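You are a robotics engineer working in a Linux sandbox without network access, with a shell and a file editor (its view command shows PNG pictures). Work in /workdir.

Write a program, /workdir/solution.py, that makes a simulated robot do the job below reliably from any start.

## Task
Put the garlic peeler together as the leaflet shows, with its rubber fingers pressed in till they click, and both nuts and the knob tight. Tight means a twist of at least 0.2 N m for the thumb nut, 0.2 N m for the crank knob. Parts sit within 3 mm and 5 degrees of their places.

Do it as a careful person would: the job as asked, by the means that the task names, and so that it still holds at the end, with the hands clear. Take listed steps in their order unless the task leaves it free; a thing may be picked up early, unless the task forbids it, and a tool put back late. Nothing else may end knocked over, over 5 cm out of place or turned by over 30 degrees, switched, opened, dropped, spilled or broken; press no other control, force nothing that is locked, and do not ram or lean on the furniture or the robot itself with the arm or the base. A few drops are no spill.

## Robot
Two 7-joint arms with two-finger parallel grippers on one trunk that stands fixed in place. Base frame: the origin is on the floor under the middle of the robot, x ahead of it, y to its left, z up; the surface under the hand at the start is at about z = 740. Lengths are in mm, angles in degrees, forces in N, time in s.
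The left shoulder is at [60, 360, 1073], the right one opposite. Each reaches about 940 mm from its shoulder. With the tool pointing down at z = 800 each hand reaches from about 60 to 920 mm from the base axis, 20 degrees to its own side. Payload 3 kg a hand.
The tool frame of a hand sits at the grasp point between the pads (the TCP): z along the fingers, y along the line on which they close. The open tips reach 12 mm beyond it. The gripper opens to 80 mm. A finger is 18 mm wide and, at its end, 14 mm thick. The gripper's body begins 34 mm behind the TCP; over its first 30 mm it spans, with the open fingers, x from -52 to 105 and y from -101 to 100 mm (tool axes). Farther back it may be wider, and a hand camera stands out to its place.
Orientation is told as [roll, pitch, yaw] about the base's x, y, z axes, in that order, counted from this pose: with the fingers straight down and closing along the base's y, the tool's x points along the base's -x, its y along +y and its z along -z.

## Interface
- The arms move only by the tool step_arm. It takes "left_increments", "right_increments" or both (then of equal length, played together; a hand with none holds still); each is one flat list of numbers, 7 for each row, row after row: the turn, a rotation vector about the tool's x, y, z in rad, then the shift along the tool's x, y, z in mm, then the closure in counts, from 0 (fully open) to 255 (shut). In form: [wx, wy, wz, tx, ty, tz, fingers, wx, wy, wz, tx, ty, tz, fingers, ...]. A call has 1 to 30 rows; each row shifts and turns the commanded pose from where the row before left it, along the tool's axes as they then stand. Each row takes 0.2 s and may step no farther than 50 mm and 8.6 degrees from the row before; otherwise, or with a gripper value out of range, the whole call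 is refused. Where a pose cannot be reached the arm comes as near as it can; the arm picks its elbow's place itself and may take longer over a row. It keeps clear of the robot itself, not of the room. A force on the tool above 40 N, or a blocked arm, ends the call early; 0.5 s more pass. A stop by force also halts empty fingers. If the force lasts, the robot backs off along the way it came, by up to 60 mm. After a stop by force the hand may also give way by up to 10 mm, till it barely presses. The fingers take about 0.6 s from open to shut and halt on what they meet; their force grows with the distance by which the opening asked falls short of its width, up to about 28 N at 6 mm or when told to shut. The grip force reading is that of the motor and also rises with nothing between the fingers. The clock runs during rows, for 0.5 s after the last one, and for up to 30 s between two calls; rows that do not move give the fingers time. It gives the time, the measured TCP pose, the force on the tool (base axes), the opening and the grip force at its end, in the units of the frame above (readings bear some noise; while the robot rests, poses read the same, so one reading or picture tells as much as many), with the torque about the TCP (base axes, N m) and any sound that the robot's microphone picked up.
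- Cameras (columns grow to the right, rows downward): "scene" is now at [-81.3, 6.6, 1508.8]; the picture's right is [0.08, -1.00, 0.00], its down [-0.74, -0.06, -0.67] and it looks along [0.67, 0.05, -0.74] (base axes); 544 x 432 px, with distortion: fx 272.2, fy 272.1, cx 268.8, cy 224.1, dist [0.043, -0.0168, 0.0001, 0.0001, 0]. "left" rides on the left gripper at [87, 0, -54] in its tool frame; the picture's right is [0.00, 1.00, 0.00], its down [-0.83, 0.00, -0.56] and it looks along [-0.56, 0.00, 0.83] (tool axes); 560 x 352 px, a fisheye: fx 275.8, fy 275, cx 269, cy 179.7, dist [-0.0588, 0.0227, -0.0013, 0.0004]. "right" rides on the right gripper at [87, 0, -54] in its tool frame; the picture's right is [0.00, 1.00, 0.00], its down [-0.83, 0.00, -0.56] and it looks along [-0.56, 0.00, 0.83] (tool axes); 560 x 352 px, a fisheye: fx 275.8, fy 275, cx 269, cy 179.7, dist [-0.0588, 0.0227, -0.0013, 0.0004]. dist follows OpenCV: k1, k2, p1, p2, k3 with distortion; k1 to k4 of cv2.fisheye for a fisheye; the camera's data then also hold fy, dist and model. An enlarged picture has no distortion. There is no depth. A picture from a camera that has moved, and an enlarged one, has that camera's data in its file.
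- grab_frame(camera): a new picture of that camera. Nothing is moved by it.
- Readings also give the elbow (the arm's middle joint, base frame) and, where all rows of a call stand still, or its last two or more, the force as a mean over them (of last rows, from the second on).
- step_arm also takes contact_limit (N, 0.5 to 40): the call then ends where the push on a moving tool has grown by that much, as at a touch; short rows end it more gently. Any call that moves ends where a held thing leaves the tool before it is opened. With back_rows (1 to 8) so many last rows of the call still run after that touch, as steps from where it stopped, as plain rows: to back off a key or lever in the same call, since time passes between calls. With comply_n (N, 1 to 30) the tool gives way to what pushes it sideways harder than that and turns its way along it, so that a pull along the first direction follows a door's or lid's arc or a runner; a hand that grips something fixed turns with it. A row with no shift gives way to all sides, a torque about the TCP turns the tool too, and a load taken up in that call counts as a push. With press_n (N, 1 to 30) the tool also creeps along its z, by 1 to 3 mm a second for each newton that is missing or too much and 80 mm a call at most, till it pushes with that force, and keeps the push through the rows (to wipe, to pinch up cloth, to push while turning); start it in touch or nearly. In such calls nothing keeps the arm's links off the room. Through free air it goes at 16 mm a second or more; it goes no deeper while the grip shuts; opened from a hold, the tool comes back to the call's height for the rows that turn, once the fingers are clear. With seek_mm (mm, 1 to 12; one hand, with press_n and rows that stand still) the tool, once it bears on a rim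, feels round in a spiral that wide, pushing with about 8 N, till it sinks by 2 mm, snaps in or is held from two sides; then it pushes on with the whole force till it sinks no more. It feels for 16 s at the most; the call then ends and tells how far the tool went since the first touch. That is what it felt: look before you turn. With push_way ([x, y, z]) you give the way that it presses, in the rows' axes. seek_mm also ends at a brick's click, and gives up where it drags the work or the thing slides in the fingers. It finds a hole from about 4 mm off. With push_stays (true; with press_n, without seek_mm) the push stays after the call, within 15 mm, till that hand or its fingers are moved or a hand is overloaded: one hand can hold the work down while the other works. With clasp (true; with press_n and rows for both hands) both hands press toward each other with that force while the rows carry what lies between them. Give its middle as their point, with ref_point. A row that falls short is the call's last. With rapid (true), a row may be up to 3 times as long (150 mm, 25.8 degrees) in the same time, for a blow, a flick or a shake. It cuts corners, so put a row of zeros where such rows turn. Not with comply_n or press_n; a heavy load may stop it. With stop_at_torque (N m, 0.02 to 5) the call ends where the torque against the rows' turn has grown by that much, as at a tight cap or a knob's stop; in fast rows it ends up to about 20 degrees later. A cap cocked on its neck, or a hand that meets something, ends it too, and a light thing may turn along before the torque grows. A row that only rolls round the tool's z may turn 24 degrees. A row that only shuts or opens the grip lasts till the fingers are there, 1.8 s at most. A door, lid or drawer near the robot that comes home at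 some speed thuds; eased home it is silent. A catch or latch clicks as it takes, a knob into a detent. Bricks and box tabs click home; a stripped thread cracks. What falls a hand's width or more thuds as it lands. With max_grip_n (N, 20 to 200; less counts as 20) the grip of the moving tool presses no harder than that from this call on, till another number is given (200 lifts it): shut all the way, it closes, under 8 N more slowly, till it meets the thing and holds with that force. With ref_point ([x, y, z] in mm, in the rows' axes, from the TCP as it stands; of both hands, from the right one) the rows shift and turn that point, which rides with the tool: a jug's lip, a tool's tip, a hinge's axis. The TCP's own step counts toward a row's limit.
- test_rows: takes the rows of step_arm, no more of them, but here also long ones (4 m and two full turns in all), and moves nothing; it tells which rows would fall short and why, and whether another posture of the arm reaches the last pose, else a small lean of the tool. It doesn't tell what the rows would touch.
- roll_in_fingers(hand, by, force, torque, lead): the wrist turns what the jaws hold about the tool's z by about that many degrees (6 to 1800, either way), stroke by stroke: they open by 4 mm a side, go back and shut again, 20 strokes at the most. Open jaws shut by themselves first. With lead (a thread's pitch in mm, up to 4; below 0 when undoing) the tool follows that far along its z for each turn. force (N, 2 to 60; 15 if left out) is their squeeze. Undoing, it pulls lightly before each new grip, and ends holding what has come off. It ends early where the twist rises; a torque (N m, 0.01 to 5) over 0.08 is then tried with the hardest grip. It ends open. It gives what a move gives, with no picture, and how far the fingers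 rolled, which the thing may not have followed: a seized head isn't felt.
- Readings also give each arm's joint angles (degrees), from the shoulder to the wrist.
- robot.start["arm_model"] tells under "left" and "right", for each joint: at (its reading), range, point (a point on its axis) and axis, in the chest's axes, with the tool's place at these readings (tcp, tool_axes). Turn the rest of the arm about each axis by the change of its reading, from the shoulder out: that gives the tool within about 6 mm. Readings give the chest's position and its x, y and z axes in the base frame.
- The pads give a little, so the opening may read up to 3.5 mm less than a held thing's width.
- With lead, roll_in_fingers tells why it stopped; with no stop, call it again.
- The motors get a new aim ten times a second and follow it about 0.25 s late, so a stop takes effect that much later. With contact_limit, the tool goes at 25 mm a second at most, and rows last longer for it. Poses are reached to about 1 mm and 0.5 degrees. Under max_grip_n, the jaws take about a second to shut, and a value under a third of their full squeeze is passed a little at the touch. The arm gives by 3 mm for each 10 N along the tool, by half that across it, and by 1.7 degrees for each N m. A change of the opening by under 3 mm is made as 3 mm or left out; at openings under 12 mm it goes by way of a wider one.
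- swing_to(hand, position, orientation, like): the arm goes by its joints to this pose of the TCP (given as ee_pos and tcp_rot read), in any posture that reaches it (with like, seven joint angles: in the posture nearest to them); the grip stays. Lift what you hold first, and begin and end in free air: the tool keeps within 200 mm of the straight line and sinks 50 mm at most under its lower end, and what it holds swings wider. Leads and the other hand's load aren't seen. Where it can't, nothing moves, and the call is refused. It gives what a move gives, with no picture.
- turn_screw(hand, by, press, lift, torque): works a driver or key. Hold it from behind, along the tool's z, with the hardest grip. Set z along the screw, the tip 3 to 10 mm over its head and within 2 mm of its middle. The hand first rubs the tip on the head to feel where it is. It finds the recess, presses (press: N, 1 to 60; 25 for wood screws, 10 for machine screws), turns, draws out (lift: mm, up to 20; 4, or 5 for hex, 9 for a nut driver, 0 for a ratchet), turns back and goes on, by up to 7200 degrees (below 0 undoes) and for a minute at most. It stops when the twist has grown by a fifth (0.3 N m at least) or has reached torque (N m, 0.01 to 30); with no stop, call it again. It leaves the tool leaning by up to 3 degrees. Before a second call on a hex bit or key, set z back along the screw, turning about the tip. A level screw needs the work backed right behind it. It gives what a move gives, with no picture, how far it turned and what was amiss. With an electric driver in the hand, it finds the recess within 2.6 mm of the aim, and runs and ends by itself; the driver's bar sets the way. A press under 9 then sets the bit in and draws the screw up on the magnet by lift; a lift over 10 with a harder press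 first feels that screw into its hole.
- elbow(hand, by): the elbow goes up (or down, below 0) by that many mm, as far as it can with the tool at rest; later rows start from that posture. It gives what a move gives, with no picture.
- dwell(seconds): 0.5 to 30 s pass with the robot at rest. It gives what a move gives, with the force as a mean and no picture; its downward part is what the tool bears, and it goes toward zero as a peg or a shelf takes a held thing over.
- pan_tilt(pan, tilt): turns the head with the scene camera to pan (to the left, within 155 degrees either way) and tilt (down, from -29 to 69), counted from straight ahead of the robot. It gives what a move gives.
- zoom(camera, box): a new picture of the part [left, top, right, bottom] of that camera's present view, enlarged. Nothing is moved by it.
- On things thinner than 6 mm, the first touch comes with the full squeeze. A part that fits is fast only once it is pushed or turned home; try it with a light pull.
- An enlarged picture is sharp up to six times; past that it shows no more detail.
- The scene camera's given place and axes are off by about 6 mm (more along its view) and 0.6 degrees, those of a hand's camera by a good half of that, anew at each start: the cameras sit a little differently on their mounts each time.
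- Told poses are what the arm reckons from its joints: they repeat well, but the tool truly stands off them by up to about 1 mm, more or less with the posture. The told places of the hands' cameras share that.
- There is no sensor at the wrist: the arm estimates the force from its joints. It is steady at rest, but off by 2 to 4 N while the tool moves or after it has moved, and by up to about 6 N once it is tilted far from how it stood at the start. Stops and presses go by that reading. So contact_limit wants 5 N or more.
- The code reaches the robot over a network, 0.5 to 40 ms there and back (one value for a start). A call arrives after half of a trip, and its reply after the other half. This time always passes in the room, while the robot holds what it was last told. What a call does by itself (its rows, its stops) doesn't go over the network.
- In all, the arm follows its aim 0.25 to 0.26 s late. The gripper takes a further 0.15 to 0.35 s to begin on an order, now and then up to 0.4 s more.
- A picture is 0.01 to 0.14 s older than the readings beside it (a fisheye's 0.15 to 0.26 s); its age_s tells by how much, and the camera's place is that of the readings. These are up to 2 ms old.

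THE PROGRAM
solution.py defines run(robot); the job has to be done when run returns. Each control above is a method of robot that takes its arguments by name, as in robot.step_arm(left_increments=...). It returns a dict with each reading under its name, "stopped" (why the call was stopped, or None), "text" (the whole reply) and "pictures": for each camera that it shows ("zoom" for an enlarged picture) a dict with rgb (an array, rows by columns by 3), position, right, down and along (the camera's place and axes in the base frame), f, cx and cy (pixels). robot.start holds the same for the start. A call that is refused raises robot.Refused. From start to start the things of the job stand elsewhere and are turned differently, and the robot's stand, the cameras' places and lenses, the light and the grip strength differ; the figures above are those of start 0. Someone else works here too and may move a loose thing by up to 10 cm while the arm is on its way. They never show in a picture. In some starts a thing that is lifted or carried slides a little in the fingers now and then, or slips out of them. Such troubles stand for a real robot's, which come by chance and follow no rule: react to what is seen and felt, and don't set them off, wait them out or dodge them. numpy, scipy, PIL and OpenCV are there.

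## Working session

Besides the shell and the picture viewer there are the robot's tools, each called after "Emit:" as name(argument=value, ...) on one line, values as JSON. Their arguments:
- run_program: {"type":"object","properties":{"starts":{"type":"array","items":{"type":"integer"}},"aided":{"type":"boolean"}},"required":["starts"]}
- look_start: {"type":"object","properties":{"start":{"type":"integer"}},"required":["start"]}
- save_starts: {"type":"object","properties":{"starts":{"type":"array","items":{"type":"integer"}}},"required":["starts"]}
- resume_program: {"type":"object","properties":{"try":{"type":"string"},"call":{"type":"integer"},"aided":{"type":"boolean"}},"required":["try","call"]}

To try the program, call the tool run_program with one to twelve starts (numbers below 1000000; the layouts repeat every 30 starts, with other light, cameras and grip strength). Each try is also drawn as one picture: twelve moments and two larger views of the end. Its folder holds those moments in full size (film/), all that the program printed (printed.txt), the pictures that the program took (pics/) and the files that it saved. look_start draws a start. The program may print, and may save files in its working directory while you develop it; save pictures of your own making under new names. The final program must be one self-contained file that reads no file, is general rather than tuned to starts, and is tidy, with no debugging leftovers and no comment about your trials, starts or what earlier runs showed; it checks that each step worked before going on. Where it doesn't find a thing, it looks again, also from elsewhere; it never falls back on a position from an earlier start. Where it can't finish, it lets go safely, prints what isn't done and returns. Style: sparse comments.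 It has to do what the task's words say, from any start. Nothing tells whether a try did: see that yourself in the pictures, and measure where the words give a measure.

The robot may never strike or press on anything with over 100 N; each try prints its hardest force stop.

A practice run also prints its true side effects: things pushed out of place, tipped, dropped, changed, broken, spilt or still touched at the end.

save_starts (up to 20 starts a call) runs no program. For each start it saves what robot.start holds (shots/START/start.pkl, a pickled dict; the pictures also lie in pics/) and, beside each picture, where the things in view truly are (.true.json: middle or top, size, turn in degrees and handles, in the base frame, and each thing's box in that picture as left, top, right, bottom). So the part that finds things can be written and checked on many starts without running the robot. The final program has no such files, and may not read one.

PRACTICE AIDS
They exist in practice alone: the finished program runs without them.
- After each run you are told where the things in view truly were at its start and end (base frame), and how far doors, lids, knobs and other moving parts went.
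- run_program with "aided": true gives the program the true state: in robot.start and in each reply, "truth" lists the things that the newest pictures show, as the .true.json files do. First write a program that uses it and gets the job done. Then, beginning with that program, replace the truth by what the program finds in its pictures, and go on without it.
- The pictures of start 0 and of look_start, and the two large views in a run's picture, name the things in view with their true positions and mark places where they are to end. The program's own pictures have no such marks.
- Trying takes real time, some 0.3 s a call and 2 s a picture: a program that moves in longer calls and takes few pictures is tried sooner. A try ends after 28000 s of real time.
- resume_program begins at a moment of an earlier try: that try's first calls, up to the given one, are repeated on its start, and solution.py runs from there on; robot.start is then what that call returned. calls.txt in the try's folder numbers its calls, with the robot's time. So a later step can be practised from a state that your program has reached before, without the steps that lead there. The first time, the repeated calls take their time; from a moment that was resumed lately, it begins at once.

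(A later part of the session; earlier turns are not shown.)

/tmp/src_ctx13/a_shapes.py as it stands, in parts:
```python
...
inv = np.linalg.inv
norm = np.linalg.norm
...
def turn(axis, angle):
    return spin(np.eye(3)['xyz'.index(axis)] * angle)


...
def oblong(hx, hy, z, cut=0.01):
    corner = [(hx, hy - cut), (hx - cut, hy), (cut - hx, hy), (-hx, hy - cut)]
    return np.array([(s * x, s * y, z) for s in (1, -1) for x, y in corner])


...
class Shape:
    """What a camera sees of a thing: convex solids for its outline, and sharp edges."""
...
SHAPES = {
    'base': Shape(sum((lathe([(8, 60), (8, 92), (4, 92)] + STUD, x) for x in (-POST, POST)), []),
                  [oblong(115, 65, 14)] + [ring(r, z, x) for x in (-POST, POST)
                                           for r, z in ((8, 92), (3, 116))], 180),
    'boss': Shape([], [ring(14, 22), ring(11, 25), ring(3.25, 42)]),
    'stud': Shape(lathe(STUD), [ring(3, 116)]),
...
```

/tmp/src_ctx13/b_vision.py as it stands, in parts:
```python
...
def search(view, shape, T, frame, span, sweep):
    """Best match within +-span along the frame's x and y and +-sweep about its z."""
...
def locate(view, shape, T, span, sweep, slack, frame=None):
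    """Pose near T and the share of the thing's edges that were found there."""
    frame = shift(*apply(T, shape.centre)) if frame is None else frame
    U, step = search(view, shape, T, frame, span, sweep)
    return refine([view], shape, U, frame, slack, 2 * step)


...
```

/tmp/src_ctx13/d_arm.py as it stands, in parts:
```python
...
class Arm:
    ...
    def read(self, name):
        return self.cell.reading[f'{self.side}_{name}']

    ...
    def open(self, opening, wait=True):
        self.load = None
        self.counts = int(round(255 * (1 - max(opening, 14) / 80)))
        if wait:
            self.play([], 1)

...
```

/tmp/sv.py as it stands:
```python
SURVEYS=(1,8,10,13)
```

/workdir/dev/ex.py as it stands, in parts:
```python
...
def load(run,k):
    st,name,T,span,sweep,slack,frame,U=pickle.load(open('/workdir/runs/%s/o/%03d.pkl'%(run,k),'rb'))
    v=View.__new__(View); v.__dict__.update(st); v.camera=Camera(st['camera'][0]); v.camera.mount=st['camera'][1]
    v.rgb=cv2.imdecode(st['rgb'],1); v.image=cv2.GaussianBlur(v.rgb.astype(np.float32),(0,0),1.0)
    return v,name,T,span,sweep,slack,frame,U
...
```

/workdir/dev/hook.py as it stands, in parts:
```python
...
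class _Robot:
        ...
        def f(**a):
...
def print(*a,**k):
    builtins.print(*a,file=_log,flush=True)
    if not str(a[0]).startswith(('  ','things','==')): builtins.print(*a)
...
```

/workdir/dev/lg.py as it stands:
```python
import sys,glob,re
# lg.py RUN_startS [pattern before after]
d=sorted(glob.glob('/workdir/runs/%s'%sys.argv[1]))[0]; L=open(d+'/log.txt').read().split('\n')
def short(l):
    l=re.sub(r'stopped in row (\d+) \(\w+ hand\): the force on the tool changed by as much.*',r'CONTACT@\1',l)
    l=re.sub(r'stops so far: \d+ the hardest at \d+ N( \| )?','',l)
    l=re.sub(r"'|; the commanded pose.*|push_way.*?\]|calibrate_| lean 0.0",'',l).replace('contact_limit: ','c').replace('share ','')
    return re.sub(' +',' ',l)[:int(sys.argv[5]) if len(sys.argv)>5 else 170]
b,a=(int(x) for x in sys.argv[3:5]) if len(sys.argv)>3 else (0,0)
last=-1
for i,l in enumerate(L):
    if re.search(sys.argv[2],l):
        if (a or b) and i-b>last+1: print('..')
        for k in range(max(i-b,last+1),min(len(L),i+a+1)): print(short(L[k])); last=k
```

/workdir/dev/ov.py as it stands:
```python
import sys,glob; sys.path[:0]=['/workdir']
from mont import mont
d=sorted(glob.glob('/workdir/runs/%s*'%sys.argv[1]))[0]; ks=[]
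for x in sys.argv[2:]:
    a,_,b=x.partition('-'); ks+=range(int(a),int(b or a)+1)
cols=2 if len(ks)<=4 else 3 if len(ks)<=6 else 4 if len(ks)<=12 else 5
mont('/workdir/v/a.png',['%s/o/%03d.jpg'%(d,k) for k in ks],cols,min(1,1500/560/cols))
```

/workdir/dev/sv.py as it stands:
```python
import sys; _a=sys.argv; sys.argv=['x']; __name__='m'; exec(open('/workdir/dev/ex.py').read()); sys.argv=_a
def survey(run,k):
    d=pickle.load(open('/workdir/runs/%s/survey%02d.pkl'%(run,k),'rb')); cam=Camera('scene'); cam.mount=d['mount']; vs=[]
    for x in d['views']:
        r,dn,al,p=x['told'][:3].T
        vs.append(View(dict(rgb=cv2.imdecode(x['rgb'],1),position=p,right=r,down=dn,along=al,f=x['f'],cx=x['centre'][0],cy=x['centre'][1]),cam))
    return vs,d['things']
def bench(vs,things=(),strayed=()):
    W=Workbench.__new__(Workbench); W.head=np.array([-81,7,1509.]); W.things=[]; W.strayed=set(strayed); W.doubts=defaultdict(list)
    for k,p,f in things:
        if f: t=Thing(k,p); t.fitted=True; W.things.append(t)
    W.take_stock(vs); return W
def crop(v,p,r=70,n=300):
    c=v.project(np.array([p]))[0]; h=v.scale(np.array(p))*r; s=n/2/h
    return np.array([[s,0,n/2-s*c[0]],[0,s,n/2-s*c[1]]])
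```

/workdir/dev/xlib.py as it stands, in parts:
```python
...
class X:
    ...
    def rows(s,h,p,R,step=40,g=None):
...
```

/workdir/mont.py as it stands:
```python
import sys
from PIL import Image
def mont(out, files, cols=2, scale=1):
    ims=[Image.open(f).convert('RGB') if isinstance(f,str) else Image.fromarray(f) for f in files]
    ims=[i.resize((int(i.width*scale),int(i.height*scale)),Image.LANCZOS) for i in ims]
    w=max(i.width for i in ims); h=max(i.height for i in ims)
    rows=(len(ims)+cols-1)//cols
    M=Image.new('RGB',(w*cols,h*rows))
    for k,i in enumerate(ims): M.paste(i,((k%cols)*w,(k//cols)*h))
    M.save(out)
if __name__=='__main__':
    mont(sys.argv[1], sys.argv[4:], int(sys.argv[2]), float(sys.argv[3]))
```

```bash
cd /workdir; grep -h "passed its limit" runs/03[5-9]_*/log.txt runs/04*/log.txt | sed -E "s/.* (l|r) (\{[^}]*\})? ?p.*limit at ([0-9]+) N.*/\3 \2/" | cut -c1-60 | sort -n | tail -25; echo; for r in runs/03[78]_* runs/043*; do awk '/== step 13/,/== step 14/' $r/log.txt | grep -E "lower left|seek_mm" | sed -E "s/.*lower left (\[[^]]*\]).*/L\1/; s/.*first touch: (\[[^]]*\]).*hand\): (.{25}).*/S\1 \2/" | tr '\n' ' ' ; echo; done | tr -s ' ' | head -40
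```

```text
40 
40 
40 
40 
40 
40 {'press_n': 28 'seek_mm': 3 'push_way': [0.00872653549837
42 
51 
61 {'press_n': 28 'seek_mm': 3 'push_way': [0.00698126029796

L[0.6 0.1 9.4] S[1.0 -0.3 -5.0] it sank and bears again o L[ 0.5 0.7 -0.3] L[ 0.9 -0.3 17.9] S[1.0 -0.2 -1.8] it sank and bears again o L[ 0.1 -0.5 10.7] S[0.9 1.2 -9.9] it sank and bears again o 
L[-0.2 0.6 5.5] S[0.0 0.3 -5.6] it sank and bears again o 
L[-0. -0.3 7.9] S[-0.2 0.6 -8.0] it sank and bears again o 
L[0.2 0.1 6.4] S[0.3 -0.3 -9.0] it sank and bears again o 
L[ 0.5 -0.5 17.9] S[-0.8 -0.9 -5.5] it sank and bears again o 
L[-0.3 -0.1 7.7] S[-0.9 0.9 -1.7] it sank and bears again o L[ 0.5 -0.2 8.7] S[-0.3 0.1 -7.8] it sank and bears again o 
L[ 0.7 0.5 10. ] S[0.3 0.1 -2.5] it sank and bears again o L[0.4 0.2 9.5] S[-0.1 0.0 -7.9] it sank and bears again o 
L[1. 0.6 8.5] S[-0.2 0.2 -9.1] it sank and bears again o 

L[ 0.2 0.3 17.2] S[-0.1 -0.7 -9.0] it sank and bears again o 
L[-0.1 -0.9 17.6] S[0.2 -0.7 -9.2] it sank and bears again o 
L[ 0.5 0. 18.4] S[1.3 0.0 -19.2] it sank and bears again o 

L[ 0.8 -0.3 6.7] S[-0.1 0.1 -6.7] it sank and bears again o 
L[ 0.2 -0.1 7.6] S[-0.4 1.7 -0.8] it sank and bears again o L[0.4 0. 8. ] S[0.0 0.1 -9.0] it sank and bears again o 
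L[0.3 0.5 8.2] S[-0.6 -0.1 -7.2] it sank and bears again o 
L[0.7 0.4 7. ] S[0.8 -0.6 -7.3] it sank and bears again o 
L[ 0.5 -0.2 5.8] 
L[ 0.8 -0.4 5.6] 

L[ 0.9 -0. 18.1] S[-1.6 1.4 -8.1] it sank and bears again o L[ 1.1 -0.7 18.3] S[0.3 1.2 -18.0] it sank and bears again o 

L[ 1.6 -1.2 17.7] S[-0.4 0.7 -5.1] it sank and bears again o 
L[ 0.7 -0.5 18.1] S[-1.3 1.4 -8.9] it sank and bears again o L[ 0.7 -0.6 18.1] S[-1.4 0.9 -17.9] it sank and bears again o 
L[ 1.2 0.5 18.1] S[-1.2 -0.6 -18.2] it sank and bears again o 
L[-0.7 0.2 8.1] S[-0.3 0.2 -9.7] it sank and bears again o 
L[ 0.3 -0.2 8.7] S[-0.2 0.1 -9.5] it sank and bears again o 
L[ 0.2 -0.3 9.6] S[-0.1 0.3 -8.9] it sank and bears again o 
L[ 0.8 -0.2 18.4] S[1.1 -1.1 -0.9] it sank and bears again o L[ 0.2 0.1 17.8] S[0.4 0.1 -7.8] it sank and bears again o 
L[ 0.7 -0.7 18. ] S[-0.1 0.6 -9.0] it sank and bears again o 
L[ 1. 0.4 17.8] S[-0.7 -0.7 -8.7] it sank and bears again o L[ 0.5 -0.6 9.7] S[-1.1 0.4 -10.0] it sank and bears again o 
L[ 1.3 -0.9 18.4] S[-3.5 -0.1 -8.2] it sank and bears again o L[0.3 0.2 8.2] S[-0.8 -1.0 -7.6] the force on the tool pas 
L[ 0.5 -0.1 7.8] S[-0.3 0.4 -8.7] the force on the tool pas L[ 0. -0.1 6.6] S[0.3 0.0 -7.6] it sank and bears again o 
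L[ 1. -0.4 18.1] S[-2.2 -0.2 -8.1] it sank and bears again o L[ 0.9 -0.1 18.1] S[-0.4 0.5 -18.0] it sank and bears again o 
L[0.1 0. 8.7] S[-0.1 1.3 -2.0] it sank and bears again o L[ 0.9 -0.5 17.9] S[-1.0 0.0 -17.6] it sank and bears again o 
L[0.5 0.7 6.8] S[-0.3 -0.3 -6.8] it sank and bears again o 
```

```bash
cd /workdir; python dev/ov.py 043_start126 108-112 223-226; cp v/a.png v/b.png; python dev/lg.py 043_start126 'bar is not where|TRUTH.*bar|put down|grasp (bar|rails)' 0 0 160 | tail -22; echo;  python dev/lg.py 043_start107 'bar slipped|TRUTH.*bar|grasp (bar|rails)|all done' 0 1 160 | tail -22
```

```text
 > put down at [465. 46. 749.]
 > put down at [435. 15. 749.]
 > put down at [435. 15. 748.]
 > grasp bar [563. 51. 751.] w37.8/38.0 cost 2.3 gap 5.8
 TRUTH {name: bearing bar, centre: [509.0, 180.0, 765.0], yaw: 0.0, tilt: 10, foot_top_z: [740.0, 790.0]}
 TRUTH {name: bearing bar, centre: [510.0, 183.0, 755.0], yaw: 1.0, tilt: 9, foot_top_z: [740.0, 770.0]}
 > put down at [510. 181. 740.]
 !! Lost(the bar is not where it was) spot:1374 < take:1434 < fetch:1684 < fit:1891
Trouble: the bar is not where it was
 > grasp bar [509. 183. 749.] w38.0/38.0 cost 0.4 gap 4.7
 TRUTH {name: bearing bar, centre: [692.0, 65.0, 888.0], yaw: -104.0, tilt: 2, foot_top_z: [881.0, 895.0]}
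 TRUTH {name: bearing bar, centre: [693.0, 66.0, 837.0], yaw: -104.0, tilt: 0, foot_top_z: [832.0, 842.0]}
 > grasp rails [502. 229. 740.] w9.0/10.0 cost 1.0 gap 28.0
 > put down at [563. 51. 740.]

..
 > grasp bar [513. 151. 752.] w37.7/38.0 cost 2.9 gap 6.1
 TRUTH {name: bearing bar, centre: [648.0, -77.0, 746.0], yaw: 179.0, tilt: 1, foot_top_z: [740.0, 751.0]}
 #531 t1009 l p[524.9 -74.3 931.7] e[-5.1 -14.3 135.8] F[0 -2 0] w0.0 stopped in row 24 (left hand): the force on the tool passed its limit at 42 N (the reading
..
 !! Lost(the bar slipped out of the fingers) check_load:900 < play:888 < travel:992 < _trav:2118 < put_down:1501 < g:2079 < set_aside:1553 < fetch:1681 < fit:18
Trouble: the bar slipped out of the fingers
 #537 t1022 elbow l {hand: left by: 400} p[249.5 700.2 1100.1] e[-0.5 0.2 0.1] F[1 1 -1] w0.0 [-36 -32 -22 143 -12 67 -20] 
..
 > grasp bar [647. -77. 741.] w37.7/38.0 cost 0.0 gap 28.0
 [164] l check_hold bar 0.87 d[0.5 0.2 0.5] r[ 0.1 -0.2 0.1] -> [646.5 -77. 780.1] yaw -1.2
 TRUTH {name: bearing bar, centre: [621.0, 162.0, 887.0], yaw: 93.0, tilt: 0, foot_top_z: [882.0, 893.0]}
 [165] l check_hold bar 0.90 d[-0.1 0. 0.2] r[ 0.2 0.1 -0. ] -> [620.5 162.9 882.3] yaw -87.6 lean 0.5
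..
 TRUTH {name: bearing bar, centre: [620.0, 162.0, 837.0], yaw: 92.0, tilt: 0, foot_top_z: [832.0, 842.0]}
 [167] l spot bar 0.90 d[-0.6 1.3 0.7] r[ 0. -0. -0.1] -> [619.6 164.4 832.7] yaw -87.8
..
 > grasp rails [515. -13. 740.] w9.2/10.0 cost 1.5 gap 9.2
 #1019 t2168 r {c9} p[493.4 204.9 755.0] e[-0.7 -0.0 1.2] F[2 0 1] w9.2 
..
all done, real 3147
```

View /workdir/v/b.png

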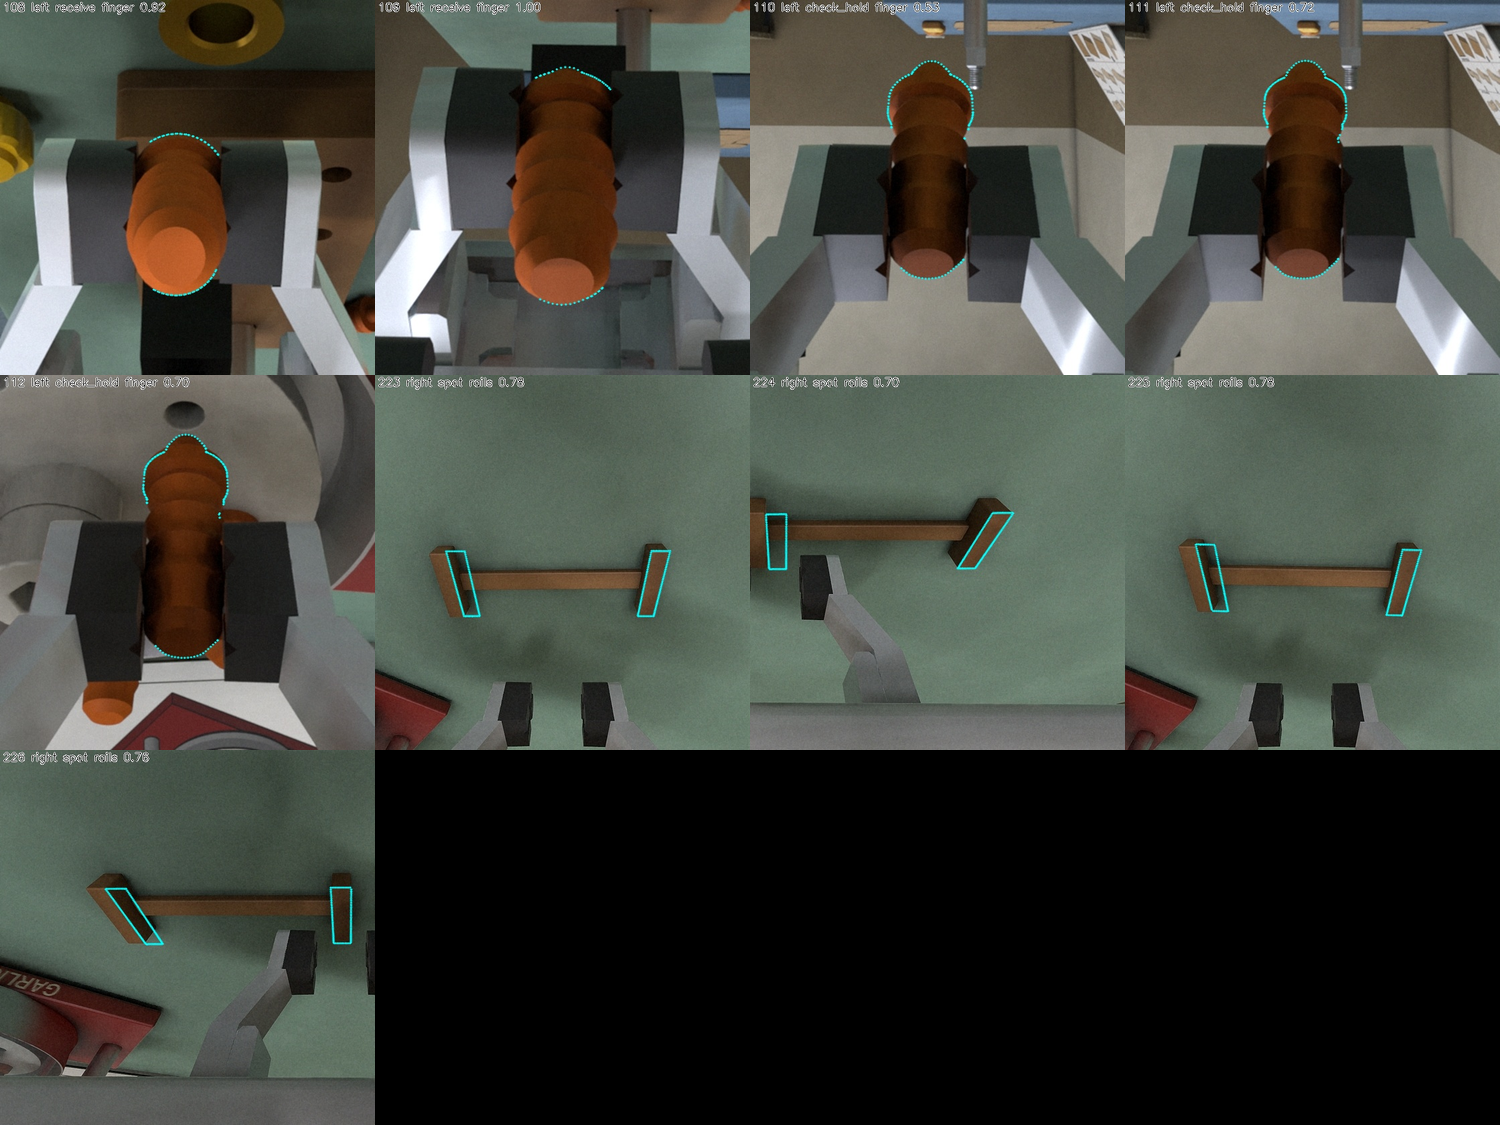

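```bash
cd /workdir; cat > /tmp/s1.py <<'EOF'
import re,glob,numpy as np
first=[];rows=[];low=[]
for d in sorted(glob.glob('/workdir/runs/03[78]_*')+glob.glob('/workdir/runs/043_*')):
    L=open(d+'/log.txt').read().split('\n')
    for i,l in enumerate(L):
        m=re.match(r'  \[(\d+)\] . check_hold (\w+) share ([\d.]+) d(\[.*?\]) r(\[.*?\])',l)
        if m and 'check_hold' not in L[i-1]:
            if m[2]=='finger': first.append(float(m[3]))
            if 'check_hold' in L[i+1]:
                alt=[]
                for x in L[i+1:i+5]:
                    n=re.match(r'  \[(\d+)\] . check_hold (\w+) share ([\d.]+) d(\[.*?\]) r(\[.*?\])',x)
                    if not n: break
                    alt.append(n)
                b=max(alt,key=lambda n:float(n[3]))
                if float(m[3])<0.56 or 'r[' in l and len(alt) and b[4]!=m[4] and np.linalg.norm(np.fromstring(m[4][1:-1],sep=' '))>2:
                    rows.append(re.sub(' +',' ','%s %s %s %s %s %s | %s %s %s'%(d[-12:].replace('_start',':'),m[1],m[2],m[3],m[4],m[5],b[3],b[4],b[5])))
print(len(first),np.percentile(first,[0,1,5,25,50]))
print('\n'.join(rows))
# finger presses
out=[]
for d in sorted(glob.glob('/workdir/runs/043_*')):
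    s=open(d+'/log.txt').read(); s=s[s.index('== step 2'):s.index('== step 8')]; o=[]
    for l in s.split('\n'):
        m=re.search(r'lower left \[(.*?)\]',l)
        if m: last=m[1].split()[2]; tag=''
        if "'contact_limit': 18" in l or 'contact_limit: 18' in l.replace("'",''): tag+='p'
        if 'contact_limit: 31' in l.replace("'",''): tag+='P'
        m=re.search(r'pressed snap (\w+) z (\S+)',l)
        if m: o.append('%s%s%s'%(last,tag,m[2]))
    print(d[-3:],' '.join(o))
EOF
python /tmp/s1.py; cat > /tmp/s2.py <<'EOF'
exec(open('/workdir/dev/sv.py').read())
for k in (223,224,225,226):
    v,name,T,span,sweep,slack,frame,U=load('043_start126',k); out=[]
    for x in (58,59,60,61,62):
        for hy in (22,):
            sh=Shape([],[oblong(5,hy,12)+(a,0,0) for a in(-x,x)],180)
            out.append((x,hy,round(locate(v,sh,U,8,3,slack)[1],2)))
    print(out)
EOF
timeout 200 python /tmp/s2.py
```

```text
651 [0.22  0.445 0.57  0.635 0.74 ]
/037:49 75 finger 0.97 [-2.5 0.6 0.1] [ 0. 0.9 -1.2] | 0.95 [-2.7 0.2 -0.6] [-0.1 -1.2 -0.8]
/037:49 245 bush 0.42 [-4.7 0.4 -0.2] [0.1 0.3 0. ] | 0.97 [ 0.5 -3.8 -0.1] [ 0.9 0.2 -4. ]
/037:60 70 finger 0.95 [-2.4 1.2 0. ] [-0. -0.2 -0.4] | 0.88 [-1.2 -1.2 -1.1] [-0.1 -0.4 -0.9]
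/037:60 118 drum 0.98 [ 3. -1.6 0. ] [-0. 0.2 0.7] | 0.98 [1.7 1.5 1.2] [-0.2 -0.1 0.1]
/037:62 63 finger 0.48 [ 0.5 -0.8 0.4] [-0.3 -1.3 0.3] | 0.75 [-4.7 2.8 0.9] [-0. 0. -4.1]
/037:62 77 finger 0.39 [ 1.7 0. -0.1] [0.1 0.4 0.2] | 0.75 [-3.9 3.7 0. ] [-0. -0. -3.9]
/037:62 100 finger 0.40 [-2.8 0. 0.2] [-0.3 3. 0.1] | 0.99 [ 2.6 -5.5 0. ] [-0.2 0. -3.4]
/037:62 113 drum 0.97 [ 3.5 -0.9 0.1] [0.4 0.2 0.5] | 0.97 [2.9 1.3 0.6] [0. 0.1 0. ]
/037:63 76 finger 0.52 [2.3 0. 0.3] [ 0.5 -2.5 0.4] | 0.75 [-3.7 3.2 0. ] [-0.2 -0. -3.7]
/037:63 117 drum 0.97 [3.2 2.2 0. ] [-0.4 0.3 -1.4] | 0.97 [ 1.3 1.9 -1.7] [-0.1 -0.2 -0. ]
/037:65 105 bar 0.53 [-0.1 -0.2 -0.4] [ 0. -0.7 0.3] | 0.64 [-6.8 -9.3 0.4] [0.3 0.4 1.3]
/037:65 111 bar 0.44 [-2.5 0.3 -0.1] [-0. -0.5 -2.6] | 0.63 [ 1.6 -8.2 -0.3] [ 0.1 -0.2 9. ]
/037:65 144 bar 0.49 [0.4 0.1 0.3] [ 0.1 -0. 0.6] | 0.58 [ -2.7 -15.7 -0.3] [ 0. 0.5 -0.3]
/037:65 169 bar 0.54 [-0.4 -0.1 -0. ] [-0.1 0. -0. ] | 0.58 [-0.3 -0.2 0.2] [-0.1 0. 0.1]
/037:66 13 pan 0.80 [-1.7 -1.3 0. ] [-0.7 -0.1 1.1] | 0.79 [-2.9 0.3 1.2] [-0.8 0.2 -0.1]
/037:66 62 finger 0.53 [ 2.8 -0.1 0.3] [ 0.5 -2.4 0.4] | 0.76 [-4.8 4.5 0.1] [-0.2 0.1 -4.6]
/037:66 87 finger 0.53 [ 0.9 -0. 0.3] [ 0.1 -1.4 0.2] | 0.68 [-9.5 -2.6 -0. ] [-0.1 0. -2.7]
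/037:66 90 finger 0.54 [ 0.1 0.1 -0.4] [ 0.1 2.5 -0.2] | 0.98 [ 4.7 -2.1 -0.1] [ 0.1 -0. 3.9]
/037:68 18 pan 0.87 [ 3.1 -1.4 -0.1] [-0.2 -0. -0. ] | 0.90 [ 3.1 -0.3 1.5] [-0.1 -0.1 0. ]
/037:68 21 pan 0.57 [-2. -4.7 0. ] [ 1. 1. -1.8] | 0.68 [0.3 5.8 0.2] [ 0.2 -0.1 1.5]
/037:68 128 drum 0.98 [ 2.9 -1.6 0. ] [0.1 0.2 0.7] | 0.98 [1.6 1.6 1.3] [-0.2 -0.1 0.1]
/037:69 121 drum 0.98 [ 3.3 -1.4 0. ] [0.1 0.3 0.5] | 0.97 [2. 2.3 0.7] [-0.4 -0.3 0.1]
/037:70 31 pan 0.94 [ 1.6 -1.4 -0.1] [-0.9 -0.1 -1. ] | 0.93 [ 3.1 -0.7 1.6] [-0.7 0. 0.4]
/037:71 14 pan 0.84 [-1.6 -1.3 0. ] [-0.4 0.8 -3. ] | 0.84 [2.7 0.3 1.1] [-0.4 0.1 0.2]
/037:72 121 drum 0.97 [ 3.7 -1.8 0. ] [ 0.2 -0.1 0.9] | 0.97 [2.5 1.2 1.3] [0.1 0.1 0.3]
038:101 124 drum 0.98 [ 3.1 -1.4 -0. ] [-0.2 0.2 0.8] | 0.98 [1.8 0.8 1.1] [-0.1 -0.1 0. ]
/038:74 39 finger 0.54 [0.1 0.4 0.4] [ 0. -1.1 -0.2] | 0.72 [-2.4 1.7 -0.4] [ 0.1 -0.1 -1.6]
/038:75 17 pan 0.88 [-5.2 -1.4 0.1] [-0.7 0.9 -1.8] | 0.88 [-2.7 0.8 1. ] [-0.8 0.1 -0.3]
/038:75 55 finger 0.22 [ 2. -0.1 -0.2] [-0.3 2.1 0.2] | 0.86 [-0.9 1.4 0.1] [ 0.5 0.1 16.9]
/038:75 206 bar 0.52 [0. 0.8 0.1] [-0. -1.3 -0.4] | 0.82 [-2.6 2.6 -0. ] [ 0.1 0.1 -0.3]
/038:75 208 bar 0.89 [ 2.5 0.1 -0.1] [ 0.2 -0. 0. ] | 0.88 [ 2.5 -0.1 -0.1] [0.2 0. 0. ]
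/038:76 17 pan 0.37 [4.5 3.1 0. ] [-0.3 0.2 -2. ] | 0.73 [ 0.1 5.8 -0.4] [-0.7 -0. -0.8]
/038:76 51 finger 0.55 [0.3 0.2 0.3] [-0. -1. -0.5] | 0.68 [-1.8 1.5 -0.2] [ 0.1 -0.1 -1. ]
/038:76 115 drum 0.98 [3.4 0.7 0. ] [-0.3 0.2 -0.8] | 0.98 [ 2.3 1.3 -0.5] [-0. -0.1 0. ]
/038:77 17 pan 0.90 [-4.9 1.1 -0.1] [0.1 0.6 1.8] | 0.90 [-2.3 -0.4 -1.2] [ 0. -0. 0.]
/038:77 102 finger 0.92 [-2.4 0.6 -0. ] [-0. 0.7 -2.2] | 0.67 [-6.2 1.9 -0.5] [ 0. 0.4 -15.6]
/038:77 128 drum 0.97 [ 3. -0.9 0.1] [0.3 0.2 0.4] | 0.98 [2.1 1.8 0.4] [-0.2 -0.1 0. ]
/038:78 69 finger 0.51 [ 0.8 -0.2 0.3] [ 0.1 -1.4 0.2] | 0.67 [-3. 2. 0.2] [ 0.2 0. -2.4]
/038:78 71 finger 0.53 [ 0.2 0. -0.3] [ 0. 2.4 -0.5] | 0.99 [ 4.7 -2. -0.1] [ 0. -0. 4.]
/038:78 93 finger 0.55 [-0. 0.7 0.1] [ 0.1 0.2 -0.4] | 0.72 [-3.7 1.8 -0.7] [ 0. -0. -3.8]
/038:78 95 finger 0.36 [ 0.1 0.1 -0.1] [-0.3 -0.1 -0.1] | 0.93 [ 5.8 -2.4 -0. ] [0. 0. 5.1]
/038:79 113 drum 0.97 [ 2.3 -0.4 0. ] [ 0.6 0.1 -0.2] | 0.98 [2.1 1.9 0.1] [-0.2 -0.2 0.1]
/038:79 151 crank 0.55 [-0.6 0.9 -0.6] [-0.1 -1.2 -0.1] | 0.77 [ 0.5 -1.5 -0.6] [ 0.1 -0.4 0.5]
/038:91 41 finger 0.49 [ 0.5 -0.1 0.4] [-0.3 -2.6 -0. ] | 0.59 [-2. 1.6 0.1] [-0.2 0. -0.1]
/038:91 47 finger 0.39 [ 1.2 -0.6 0. ] [-0.6 -0.5 -0.6] | 0.88 [ 0. -1.8 -0.1] [ 0.5 -0. -8.4]
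/038:92 67 finger 0.53 [ 1.2 -0. 0.3] [-0.2 -2.8 0.3] | 0.77 [-4.7 3.4 0.1] [ 0.3 -0. -3.5]
/038:97 13 pan 0.72 [ 4.6 -1.6 0. ] [-0.2 -0.3 1. ] | 0.71 [3.1 0.6 1.2] [-0.3 -0.1 0. ]
/038:97 99 drum 0.99 [4.1 2.2 0.1] [-0.5 0.1 -1.4] | 0.98 [ 2.3 2.3 -1.8] [-0.1 -0.3 0.3]
/038:98 52 finger 1.00 [-3.4 1.6 0.1] [ 0. 1.6 -0.9] | 0.64 [-5.1 1.4 -1.4] [-0.2 -0.3 -1.1]
043:106 84 finger 0.33 [ 0.6 -0.3 -0. ] [0. 2.3 2.8] | 0.89 [ 0.8 -0.9 0.3] [ 0. -0.1 -9.4]
043:106 146 bar 0.49 [-1.6 -1.2 -0. ] [ 0. -2.7 0.3] | 0.86 [-0. 4.6 0. ] [-0.2 -0.5 -0.1]
043:109 119 drum 0.97 [ 3.1 -2. 0. ] [0.5 0.2 0.7] | 0.98 [2. 2. 1.5] [0. 0.1 0.1]
043:120 104 finger 0.51 [0.2 0. 0.3] [-0.3 -1.4 -0.4] | 0.75 [-4.9 2.8 -0. ] [-0.1 -0. -3.8]
043:120 106 finger 0.41 [ 0.1 -0.1 -0.1] [ 0.4 0.1 -0.2] | 0.99 [ 5.7 -2.3 0.1] [-0. -0. 4.9]
043:122 134 bar 0.54 [0.4 0.1 0.2] [-0. -1.3 -0. ] | 0.83 [ 0.3 2.3 -0.8] [-0.2 -0.5 -0. ]
043:124 16 pan 0.82 [ 3.7 -1.3 0.1] [-0.5 -0.2 1.1] | 0.81 [2.2 0.4 1.1] [-0.5 0. -0.1]
043:124 78 finger 0.53 [-0.4 -0.1 0.3] [ 0.5 -0.1 0.2] | 0.76 [-3.5 2. 0. ] [ 0.5 -0.1 -2.8]
043:124 103 drum 0.97 [ 1.8 -1.8 0. ] [ 0.2 -0.1 0. ] | 0.97 [1.6 0.8 1.6] [-0.1 -0. 0.3]
043:126 67 finger 0.53 [-0.4 -0. 0.2] [0.6 0.2 0.4] | 0.75 [-4.9 2.5 0. ] [ 0.4 0. -4.2]
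043:126 98 finger 0.51 [-0.1 -0. 0.1] [-0. 0.1 0.1] | 0.71 [-3.5 1.6 0. ] [-0.1 -0. -3.3]
043:126 110 finger 0.53 [ 0.1 -0.8 0.2] [-0.3 -0.8 0.1] | 0.72 [-4.7 2.7 0.8] [-0.1 0.1 -3.7]
043:126 134 drum 0.98 [ 3.7 -1.8 0.1] [0.4 0.2 0.4] | 0.97 [2.4 2.4 1.3] [-0.3 -0.3 0.1]
043:126 180 bar 0.86 [-3.5 -0. -0.2] [0. 0. 0.] | 0.87 [-4. -0.3 0. ] [0. 0. 0.]
043:127 12 pan 0.86 [ 3. -1.1 -0.1] [-0.8 -0.3 -0.1] | 0.87 [ 3.2 -0.3 1.1] [-0.7 0. 0.4]
043:130 98 finger 0.49 [0.2 0.5 0.3] [ 0.1 -1.2 -0. ] | 0.73 [-5.3 3. -0.4] [-0. 0. -4.5]
104 0.1p-2.3 -0.6p-2.1 -0.2p-2.1 -0.p-1.7 4.5pP-14.5 0.2p-1.9
106 3.8pP-7.1 -0.2p-1.9 -1.p-2.7 -0.7p-2.6 -0.9p-2.7 -0.1p-2.3
107 -0.4p-2.0 -0.1p-2.4 0.2p-1.0 0.2p-1.5 -0.p-1.7 0.3p-1.4
108 0.6p-0.5 0.5pP-1.8 -0.p-0.7 7.p-0.9 0.3p-1.7 0.9p-0.5
109 3.7pP-15.3 0.1p-1.4 -0.5p-1.7 0.4p-1.0 -0.2p-1.8 5.pP-15.6
120 -0.2p-1.8 -0.2p-2.3 0.1p-1.7 0.4p-1.1 -0.4p-1.5 5.7p-0.2
121 0.p-1.4 0.5p-1.3 0.2p-1.8 -0.p-2.0 -0.6p-2.6 4.4pP-2.5
122 0.4p-1.4 -0.1p-1.0 -0.6p-2.7 0.1p-1.5 -0.1p-0.1 -0.4p-1.6
124 -0.9p-3.3 0.p-2.1 4.6p-1.8 -1.5p-2.7 -1.4p-3.2 0.3p-1.6
126 -1.4pP-4.8 0.3p-1.7 3.4pP-4.6 -1.6p-4.2 4.2pPP-99.0 -0.5p-2.2
127 -0.5p-2.2 -0.7pP-3.7 -0.4p-1.3 -0.8pP-3.9 -0.2p-1.4 -1.p-2.6
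130 0.p-1.3 0.3p-1.3 0.3p-1.0 0.1p-1.4 -1.2p-3.1 0.9p-0.8
[(58, 22, np.float64(0.66)), (59, 22, np.float64(0.52)), (60, 22, np.float64(0.95)), (61, 22, np.float64(0.98)), (62, 22, np.float64(0.67))]
[(58, 22, np.float64(0.69)), (59, 22, np.float64(0.82)), (60, 22, np.float64(0.91)), (61, 22, np.float64(0.83)), (62, 22, np.float64(0.81))]
[(58, 22, np.float64(0.72)), (59, 22, np.float64(0.52)), (60, 22, np.float64(0.95)), (61, 22, np.float64(0.99)), (62, 22, np.float64(0.73))]
[(58, 22, np.float64(0.7)), (59, 22, np.float64(0.83)), (60, 22, np.float64(0.96)), (61, 22, np.float64(0.93)), (62, 22, np.float64(0.7))]
```

```bash
cd /workdir; cat > /tmp/s3.py <<'EOF'
exec(open('/workdir/dev/sv.py').read())
from scipy.spatial.transform import Rotation
for d in sorted(glob.glob('/workdir/runs/043_*')+glob.glob('/workdir/runs/038_*')):
    run=d.split('/')[-1]; L=open(d+'/log.txt').read().split('\n'); o=[]
    for i,l in enumerate(L):
        m=re.match(r'  \[(\d+)\] . check_hold finger share ([\d.]+)',l)
        if not m or 'check_hold' in L[i-1] and 'check_hold' not in L[i+1] and float(re.search(r'share ([\d.]+)',L[i-1])[1])<0.56: continue
        nxt=[x for x in L[i+1:i+8] if 'lower left' in x or 'check_hold' in x]
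        if not nxt or 'lower left' not in nxt[0]: continue
        left=float(re.search(r'left \[(.*?)\]',nxt[0])[1].split()[2]); share=float(m[2])
        v,name,T,span,sweep,slack,frame,U=load(run,int(m[1]))
        s='%.2f'%share
        if share<0.8:
            W,b=locate(v,SHAPES['finger'],T,6,18,(4,4,1,1,1,6),frame@turn('x',90))
            tip=(inv(frame)@W)[:3,3]-(inv(frame)@U)[:3,3]
            s+='>%.2f(%.1f,%.1f)'%(b,tip[0],tip[2])
        o.append(s+(' L%.1f!'%left if left>2.5 else ''))
    print(run[-3:],' | '.join(o),flush=True)
EOF
timeout 500 python /tmp/s3.py
```

```text
101 0.99 | 0.60>0.61(-0.1,0.2) | 0.59>0.73(-0.7,0.9) | 0.62>0.80(-1.4,1.7) | 0.69>0.63(-0.8,0.9) | 0.98 L7.3!
t74 0.67>0.71(-0.1,0.1) | 0.74>0.77(-0.5,0.6) L5.4! | 0.72>0.77(0.9,-1.0) | 0.68>0.75(-0.5,0.7) | 0.58>0.99(0.4,-1.4) L3.4! | 1.00 L6.1! | 0.97 L6.8!
t75 1.00 | 0.65>0.77(-1.3,1.5) | 0.71>0.67(-0.8,0.9) L6.8! | 0.65>0.66(-0.3,0.3) | 0.64>0.63(-0.2,0.3) | 1.00 | 0.90
t76 0.55>0.81(-1.7,2.2) | 0.68>0.65(-0.4,0.6) | 0.69>0.77(-0.9,1.0) | 0.64>0.80(-1.2,1.4) | 1.00 | 1.00
t77 0.74>0.77(-0.3,0.4) | 0.77>0.79(-0.1,0.1) | 0.77>0.84(-0.4,0.5) | 1.00 | 0.92 | 0.97 L5.3!
t78 0.64>0.57(-1.0,1.3) | 0.65>0.74(-2.1,2.5) | 0.58>0.74(-2.3,2.8) | 0.99
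t79 1.00 | 0.99 | 0.62>0.64(-0.6,0.7) | 0.64>0.62(-0.6,0.7) | 0.98 | 0.99 L5.0!
t91 0.59>0.74(-0.9,1.1) | 0.99 L4.7!
t92 0.65>0.62(-0.2,0.3) | 0.65>0.79(-1.1,1.4) | 0.75>0.79(0.4,-0.5) | 1.00 | 0.63>0.75(-0.6,0.8) | 1.00
t94 0.65>0.76(-1.0,1.3) | 0.80 L6.7! | 0.70>0.67(-0.9,1.1) L3.9! | 0.63>0.73(-0.8,1.0) | 0.96 L4.5!
t97 0.63>0.62(-0.2,0.3) | 0.98 | 0.67>0.68(-0.2,0.3) | 0.70>0.70(0.1,-0.1) | 0.62>0.65(0.1,-0.1) | 0.95 L4.3!
t98 1.00 | 0.63>0.65(0.0,-0.0) | 0.62>0.64(-0.1,0.1) | 0.96 | 0.66>0.66(-0.6,0.7) | 0.97
104 0.67>0.65(-0.5,0.6) | 0.70>0.69(-0.1,0.1) | 0.81 | 0.99 | 0.93 L4.5! | 0.99
106 0.71>0.86(-1.0,1.4) L3.8! | 0.66>0.65(-0.2,0.2) | 0.66>0.74(-0.5,0.7) | 0.67>0.75(-0.6,0.8) | 0.60>0.69(-0.7,0.9) | 0.97
107 0.64>0.63(-0.4,0.5) | 0.65>0.69(-0.3,0.4) | 0.60>0.78(-1.2,1.6) | 0.93 L8.4! | 1.00 | 0.57>0.78(-1.5,1.9) | 1.00
108 0.62>0.62(-0.6,0.8) | 0.62>0.77(-1.3,1.5) | 1.00 L6.8! | 1.00 | 0.96 L7.0! | 1.00 | 0.94 L7.0! | 0.97 L7.6! | 1.00
109 0.85 L3.7! | 0.99 | 0.78>0.78(-0.1,0.1) | 1.00 | 0.83 | 0.85 L5.0!
120 0.55>0.74(-1.7,2.1) | 0.58>0.76(-1.3,1.5) | 0.65>0.75(-1.8,2.2) | 1.00 | 0.57>0.73(-1.4,1.7)
121 0.61>0.61(-0.2,0.2) | 0.91 | 1.00 | 0.61>0.75(-0.9,1.2) | 0.74>1.00(0.5,-1.3) | 0.74>0.97(0.5,-1.2) L4.4!
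122 0.99 | 0.99 | 0.59>0.64(-0.7,0.8) | 0.99 | 0.65>0.77(-1.7,2.0) | 0.93
124 0.74>0.63(0.7,-0.8) | 1.00 | 0.97 L4.6! | 0.66>0.75(-0.5,0.6) | 1.00
126 1.00 | 0.61>0.73(-1.5,1.7) L3.4! | 0.70>0.70(0.0,-0.0) L4.2! | 0.68>0.73(-1.9,2.0)
127 0.68>0.78(-1.1,1.3) | 0.64>1.00(0.5,-1.6) | 0.63>0.61(-0.5,0.7) | 0.72>0.60(0.4,-0.5) | 1.00 | 0.57>0.97(0.5,-1.9)
130 0.58>0.63(-0.4,0.5) | 0.59>0.56(-1.0,1.4) | 0.59>0.55(-0.4,0.5) | 0.92 | 0.69>0.71(0.2,-0.2) | 0.99
```

```bash
cd /workdir; cat src/b_vision.py | sed -n '1,175p'; for s in 104 122 130; do python dev/lg.py 043_start$s 'check_hold finger' 0 0 200 | awk '{printf "%s%s:%s ", $1,$2,$5}'; echo; done
```

```text
# ---------------------------------------------------------------- seeing

def hull_depth(hull, uv):
    """How far pixels lie inside a convex outline."""
    d = np.roll(hull, -1, 0) - hull
    d = d / np.maximum(norm(d, axis=1), 1e-9)[:, None]
    gap = uv[:, None] - hull
    return (d[:, 0] * gap[..., 1] - d[:, 1] * gap[..., 0]).min(1)


def camera_pose(picture):
    T = shift(*picture['position'])
    T[:3, :3] = np.column_stack([picture[k] for k in ('right', 'down', 'along')])
    return T


class Camera:
    def __init__(self, name):
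        self.name = name
        self.mount = np.eye(4)


class View:
    """One undistorted picture. `blind` solids hide all they cover, `screens` what lies behind and below."""

    def __init__(self, picture, camera, blind=(), screens=()):
        self.rgb = np.asarray(picture['rgb'])
        self.camera = camera
        self.told = camera_pose(picture)
        self.f = picture['f']
        self.centre = np.array([picture['cx'], picture['cy']])
        self.image = cv2.GaussianBlur(self.rgb.astype(np.float32), (0, 0), 1.0)
        self.blind = [self.cover(solid) for solid in blind]
        self.screens = [self.cover(solid) for solid in screens]
        self.screens = [cover for cover in self.screens if self.shows(cover[0])]

    @property
    def pose(self):
        return self.told @ self.camera.mount

    def project(self, points, pose=None):
        v = apply(inv(self.pose if pose is None else pose), points)
        return self.f * v[..., :2] / np.maximum(v[..., 2:], 1.0) + self.centre

    def scale(self, point):
        return self.f / max(apply(inv(self.pose), point)[2], 20.0)

    def inside(self, uv, margin=2):
        h, w = self.rgb.shape[:2]
        return ((uv >= margin) & (uv <= (w - 1 - margin, h - 1 - margin))).all(-1)

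    def hull(self, points):
        uv = self.project(points)
        k = cv2.convexHull(uv.astype(np.float32), returnPoints=False)[:, 0]
        return points[k], uv[k]

    def shows(self, hull):
        return (hull.max(0) > 0).all() and (hull.min(0) < self.rgb.shape[1::-1]).all()

    def cover(self, solid):
        depth = apply(inv(self.pose), solid)[:, 2]
        if depth.max() < 20:
            return np.full((3, 2), -99.0), 0.0, 0.0, 0.0
        return self.hull(solid)[1], -0.8 * self.scale(solid.mean(0)), depth.min(), solid[:, 2].max()

    def unhidden(self, points, uv):
        keep = self.inside(uv, 4)
        depth = apply(inv(self.pose), points)[:, 2]
        for hull, margin, _, _ in self.blind:
            keep &= hull_depth(hull, uv) < margin
        for hull, margin, near, top in self.screens:
            behind = keep & (depth > near) & (points[:, 2] < top - 2)
            keep[behind] = hull_depth(hull, uv[behind]) < margin
        return keep

    def outline(self, shape, T, count):
        """Points along the edges that should show, with their pixels and normals."""
        hulls = [self.hull(apply(T, s)) for s in shape.solids]
        lines = np.concatenate([apply(T, shape.edges)] + [sides(h) for h, _ in hulls])
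        ends = self.project(lines)
        way = ends[:, 1] - ends[:, 0]
        length = norm(way, axis=1) + 1e-9
        total = np.cumsum(length)
        at = np.linspace(0, total[-1], 6 * count, endpoint=False)
        k = np.searchsorted(total, at, side='right')
        part = ((at - total[k] + length[k]) / length[k])[:, None]
        points = lines[k, 0] + part * (lines[k, 1] - lines[k, 0])
        uv = self.project(points)
        keep = self.unhidden(points, uv)
        test = keep & (k < len(shape.edges))
        keep[test] = ~shape.hides(apply(inv(T), points[test]), apply(inv(T), self.pose[:3, 3]))
        for _, hull in hulls:
            test = keep & (k >= len(shape.edges))
            keep[test] = hull_depth(hull, uv[test]) < 0.05
        keep = np.flatnonzero(keep)
        keep = keep[::max(1, len(keep) // count)]
        normal = way[k, ::-1] * (1, -1) / length[k, None]
        return points[keep], uv[keep], normal[keep]

    def edge_offsets(self, uv, normal, reach):
        """Distance to the best edge along each normal, and whether there is one."""
        s = np.arange(-reach - 1.5, reach + 1.6, 0.5)
        profile = 0.0
        for side in (-2, 0, 2):
            q = (uv + side * normal[:, ::-1] * (1, -1))[:, None] + s[:, None] * normal[:, None]
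            profile = profile + cv2.remap(self.image, q.astype(np.float32), None, cv2.INTER_CUBIC,
                                          borderMode=cv2.BORDER_REPLICATE) / 3
        g = norm(profile[:, 4:] - profile[:, :-4], axis=2)
        s = s[3:-3]
        peak = (g[:, 1:-1] >= g[:, :-2]) & (g[:, 1:-1] >= g[:, 2:])
        k = np.argmax(peak * np.sqrt(g[:, 1:-1]) * np.exp(-0.5 * (s / reach) ** 2), 1)
        i = np.arange(len(k))
        a, b, c = g[i, k], g[i, k + 1], g[i, k + 2]
        fine = np.clip(0.25 * (a - c) / np.minimum(a - 2 * b + c, -1e-6), -0.5, 0.5)
        return s[k] + fine, peak[i, k] & (b > 2.0 + 0.02 * profile.mean((1, 2)))

    def edge_field(self, blur):
        """Edge direction as a doubled angle, weighted by how clear the edge is."""
        image = np.log(cv2.GaussianBlur(self.image, (0, 0), max(0.5, blur / 2)) + 20)
        gx, gy = cv2.Sobel(image, -1, 1, 0), cv2.Sobel(image, -1, 0, 1)
        xx, yy, xy = (cv2.GaussianBlur((u * v).sum(2), (0, 0), max(0.5, blur * 0.7))
                      for u, v in ((gx, gx), (gy, gy), (gx, gy)))
        power = xx + yy + 8 * np.median(xx + yy)
        return np.pad(np.dstack([(xx - yy) / power, 2 * xy / power]), ((1, 1), (1, 1), (0, 0)))


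def nudge(frame, x):
    return frame @ shift(*x[:3]) @ spin(x[3:]) @ inv(frame)


def search(view, shape, T, frame, span, sweep):
    """Best match within +-span along the frame's x and y and +-sweep about its z."""
    scale = view.scale(apply(T, shape.centre))
    step = max(0.6, shape.radius / 55, span / 22, 1.2 / scale)
    field = view.edge_field(step * scale * 0.6)
    grid = step * np.arange(-np.ceil(span / step), np.ceil(span / step) + 1)
    grid = np.stack(np.meshgrid(grid, grid), -1).reshape(-1, 2)
    arm = norm(apply(inv(frame) @ T, shape.points)[:, :2], axis=1).max()
    best = (-np.inf, T)
    for a in np.linspace(-sweep, sweep, 2 * int(np.radians(sweep) * arm / (1.6 * step)) + 1):
        a = a if sweep * arm > 92 * step else 0.0
        U = nudge(frame, [0, 0, 0, 0, 0, a]) @ T
        points, uv, n = view.outline(shape, U, 110)
        if len(uv) < 20:
            continue
        J = np.stack([view.project(points + frame[:3, i]) - uv for i in (0, 1)])
        q = (uv + np.tensordot(grid, J, 1) + 1.5).astype(int)
        e = field[q[..., 1].clip(0, len(field) - 1), q[..., 0].clip(0, field.shape[1] - 1)]
        score = (e[..., 0] * (n[:, 0] ** 2 - n[:, 1] ** 2) + 2 * e[..., 1] * n[:, 0] * n[:, 1]).mean(1)
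        k = np.argmax(score)
        if score[k] > best[0]:
            best = (score[k], nudge(frame, [*grid[k], 0, 0, 0, 0]) @ U)
    return best[1], step


def refine(views, shape, T, frame, slack, reach):
    """Fits the pose to the edges; slack is the freedom along and about the frame's axes."""
    x = np.zeros(6)
    prior = np.diag(1 / np.square(slack))
    share = 0.0
    for fraction in (1, 1, 0.6, 0.35, 0.2, 0, 0):
        rows, gaps, shown = [], [], 0
        U = nudge(frame, x) @ T
        for view in views:
            points, uv, n = view.outline(shape, U, 260)
            if len(uv) < 20:
                continue
            scale = view.scale(points.mean(0))
            within = max(2.0, 0.25 * scale, fraction * reach * scale)
            gap, ok = view.edge_offsets(uv, n, within)
            J = [((view.project(apply(nudge(frame, d), points)) - uv) * n).sum(1) / 0.01
                 for d in 0.01 * np.eye(6)]
            rows.append(np.transpose(J)[ok] / (0.3 * within))
[26]l:0.95 [29]r:0.71 [30]r:0.67 [34]l:0.97 [37]r:0.72 [38]r:0.70 [43]r:0.85 [46]l:0.75 [47]l:0.81 [55]l:0.95 [58]r:0.74 [59]r:0.99 [67]l:0.86 [70]r:0.75 [71]r:0.93 [79]l:0.95 [82]r:0.76 [83]r:0.99 
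[26]r:0.90 [29]l:0.59 [30]l:0.99 [35]l:0.83 [38]r:0.70 [39]r:0.99 [43]l:0.82 [46]r:0.67 [47]r:0.59 [53]r:0.94 [56]l:0.63 [57]l:0.99 [66]r:0.90 [69]l:0.58 [70]l:0.65 [81]l:0.90 [84]r:0.69 [85]r:0.93 
[55]r:0.92 [58]l:0.60 [59]l:0.58 [64]l:0.85 [67]r:0.58 [68]r:0.59 [73]r:0.88 [76]l:0.58 [77]l:0.59 [82]l:0.90 [85]r:0.61 [86]r:0.92 [95]r:0.92 [98]l:0.49 [99]l:0.73 [100]l:0.69 [112]r:0.91 [115]l:0.68 [116]l:0.99 
```

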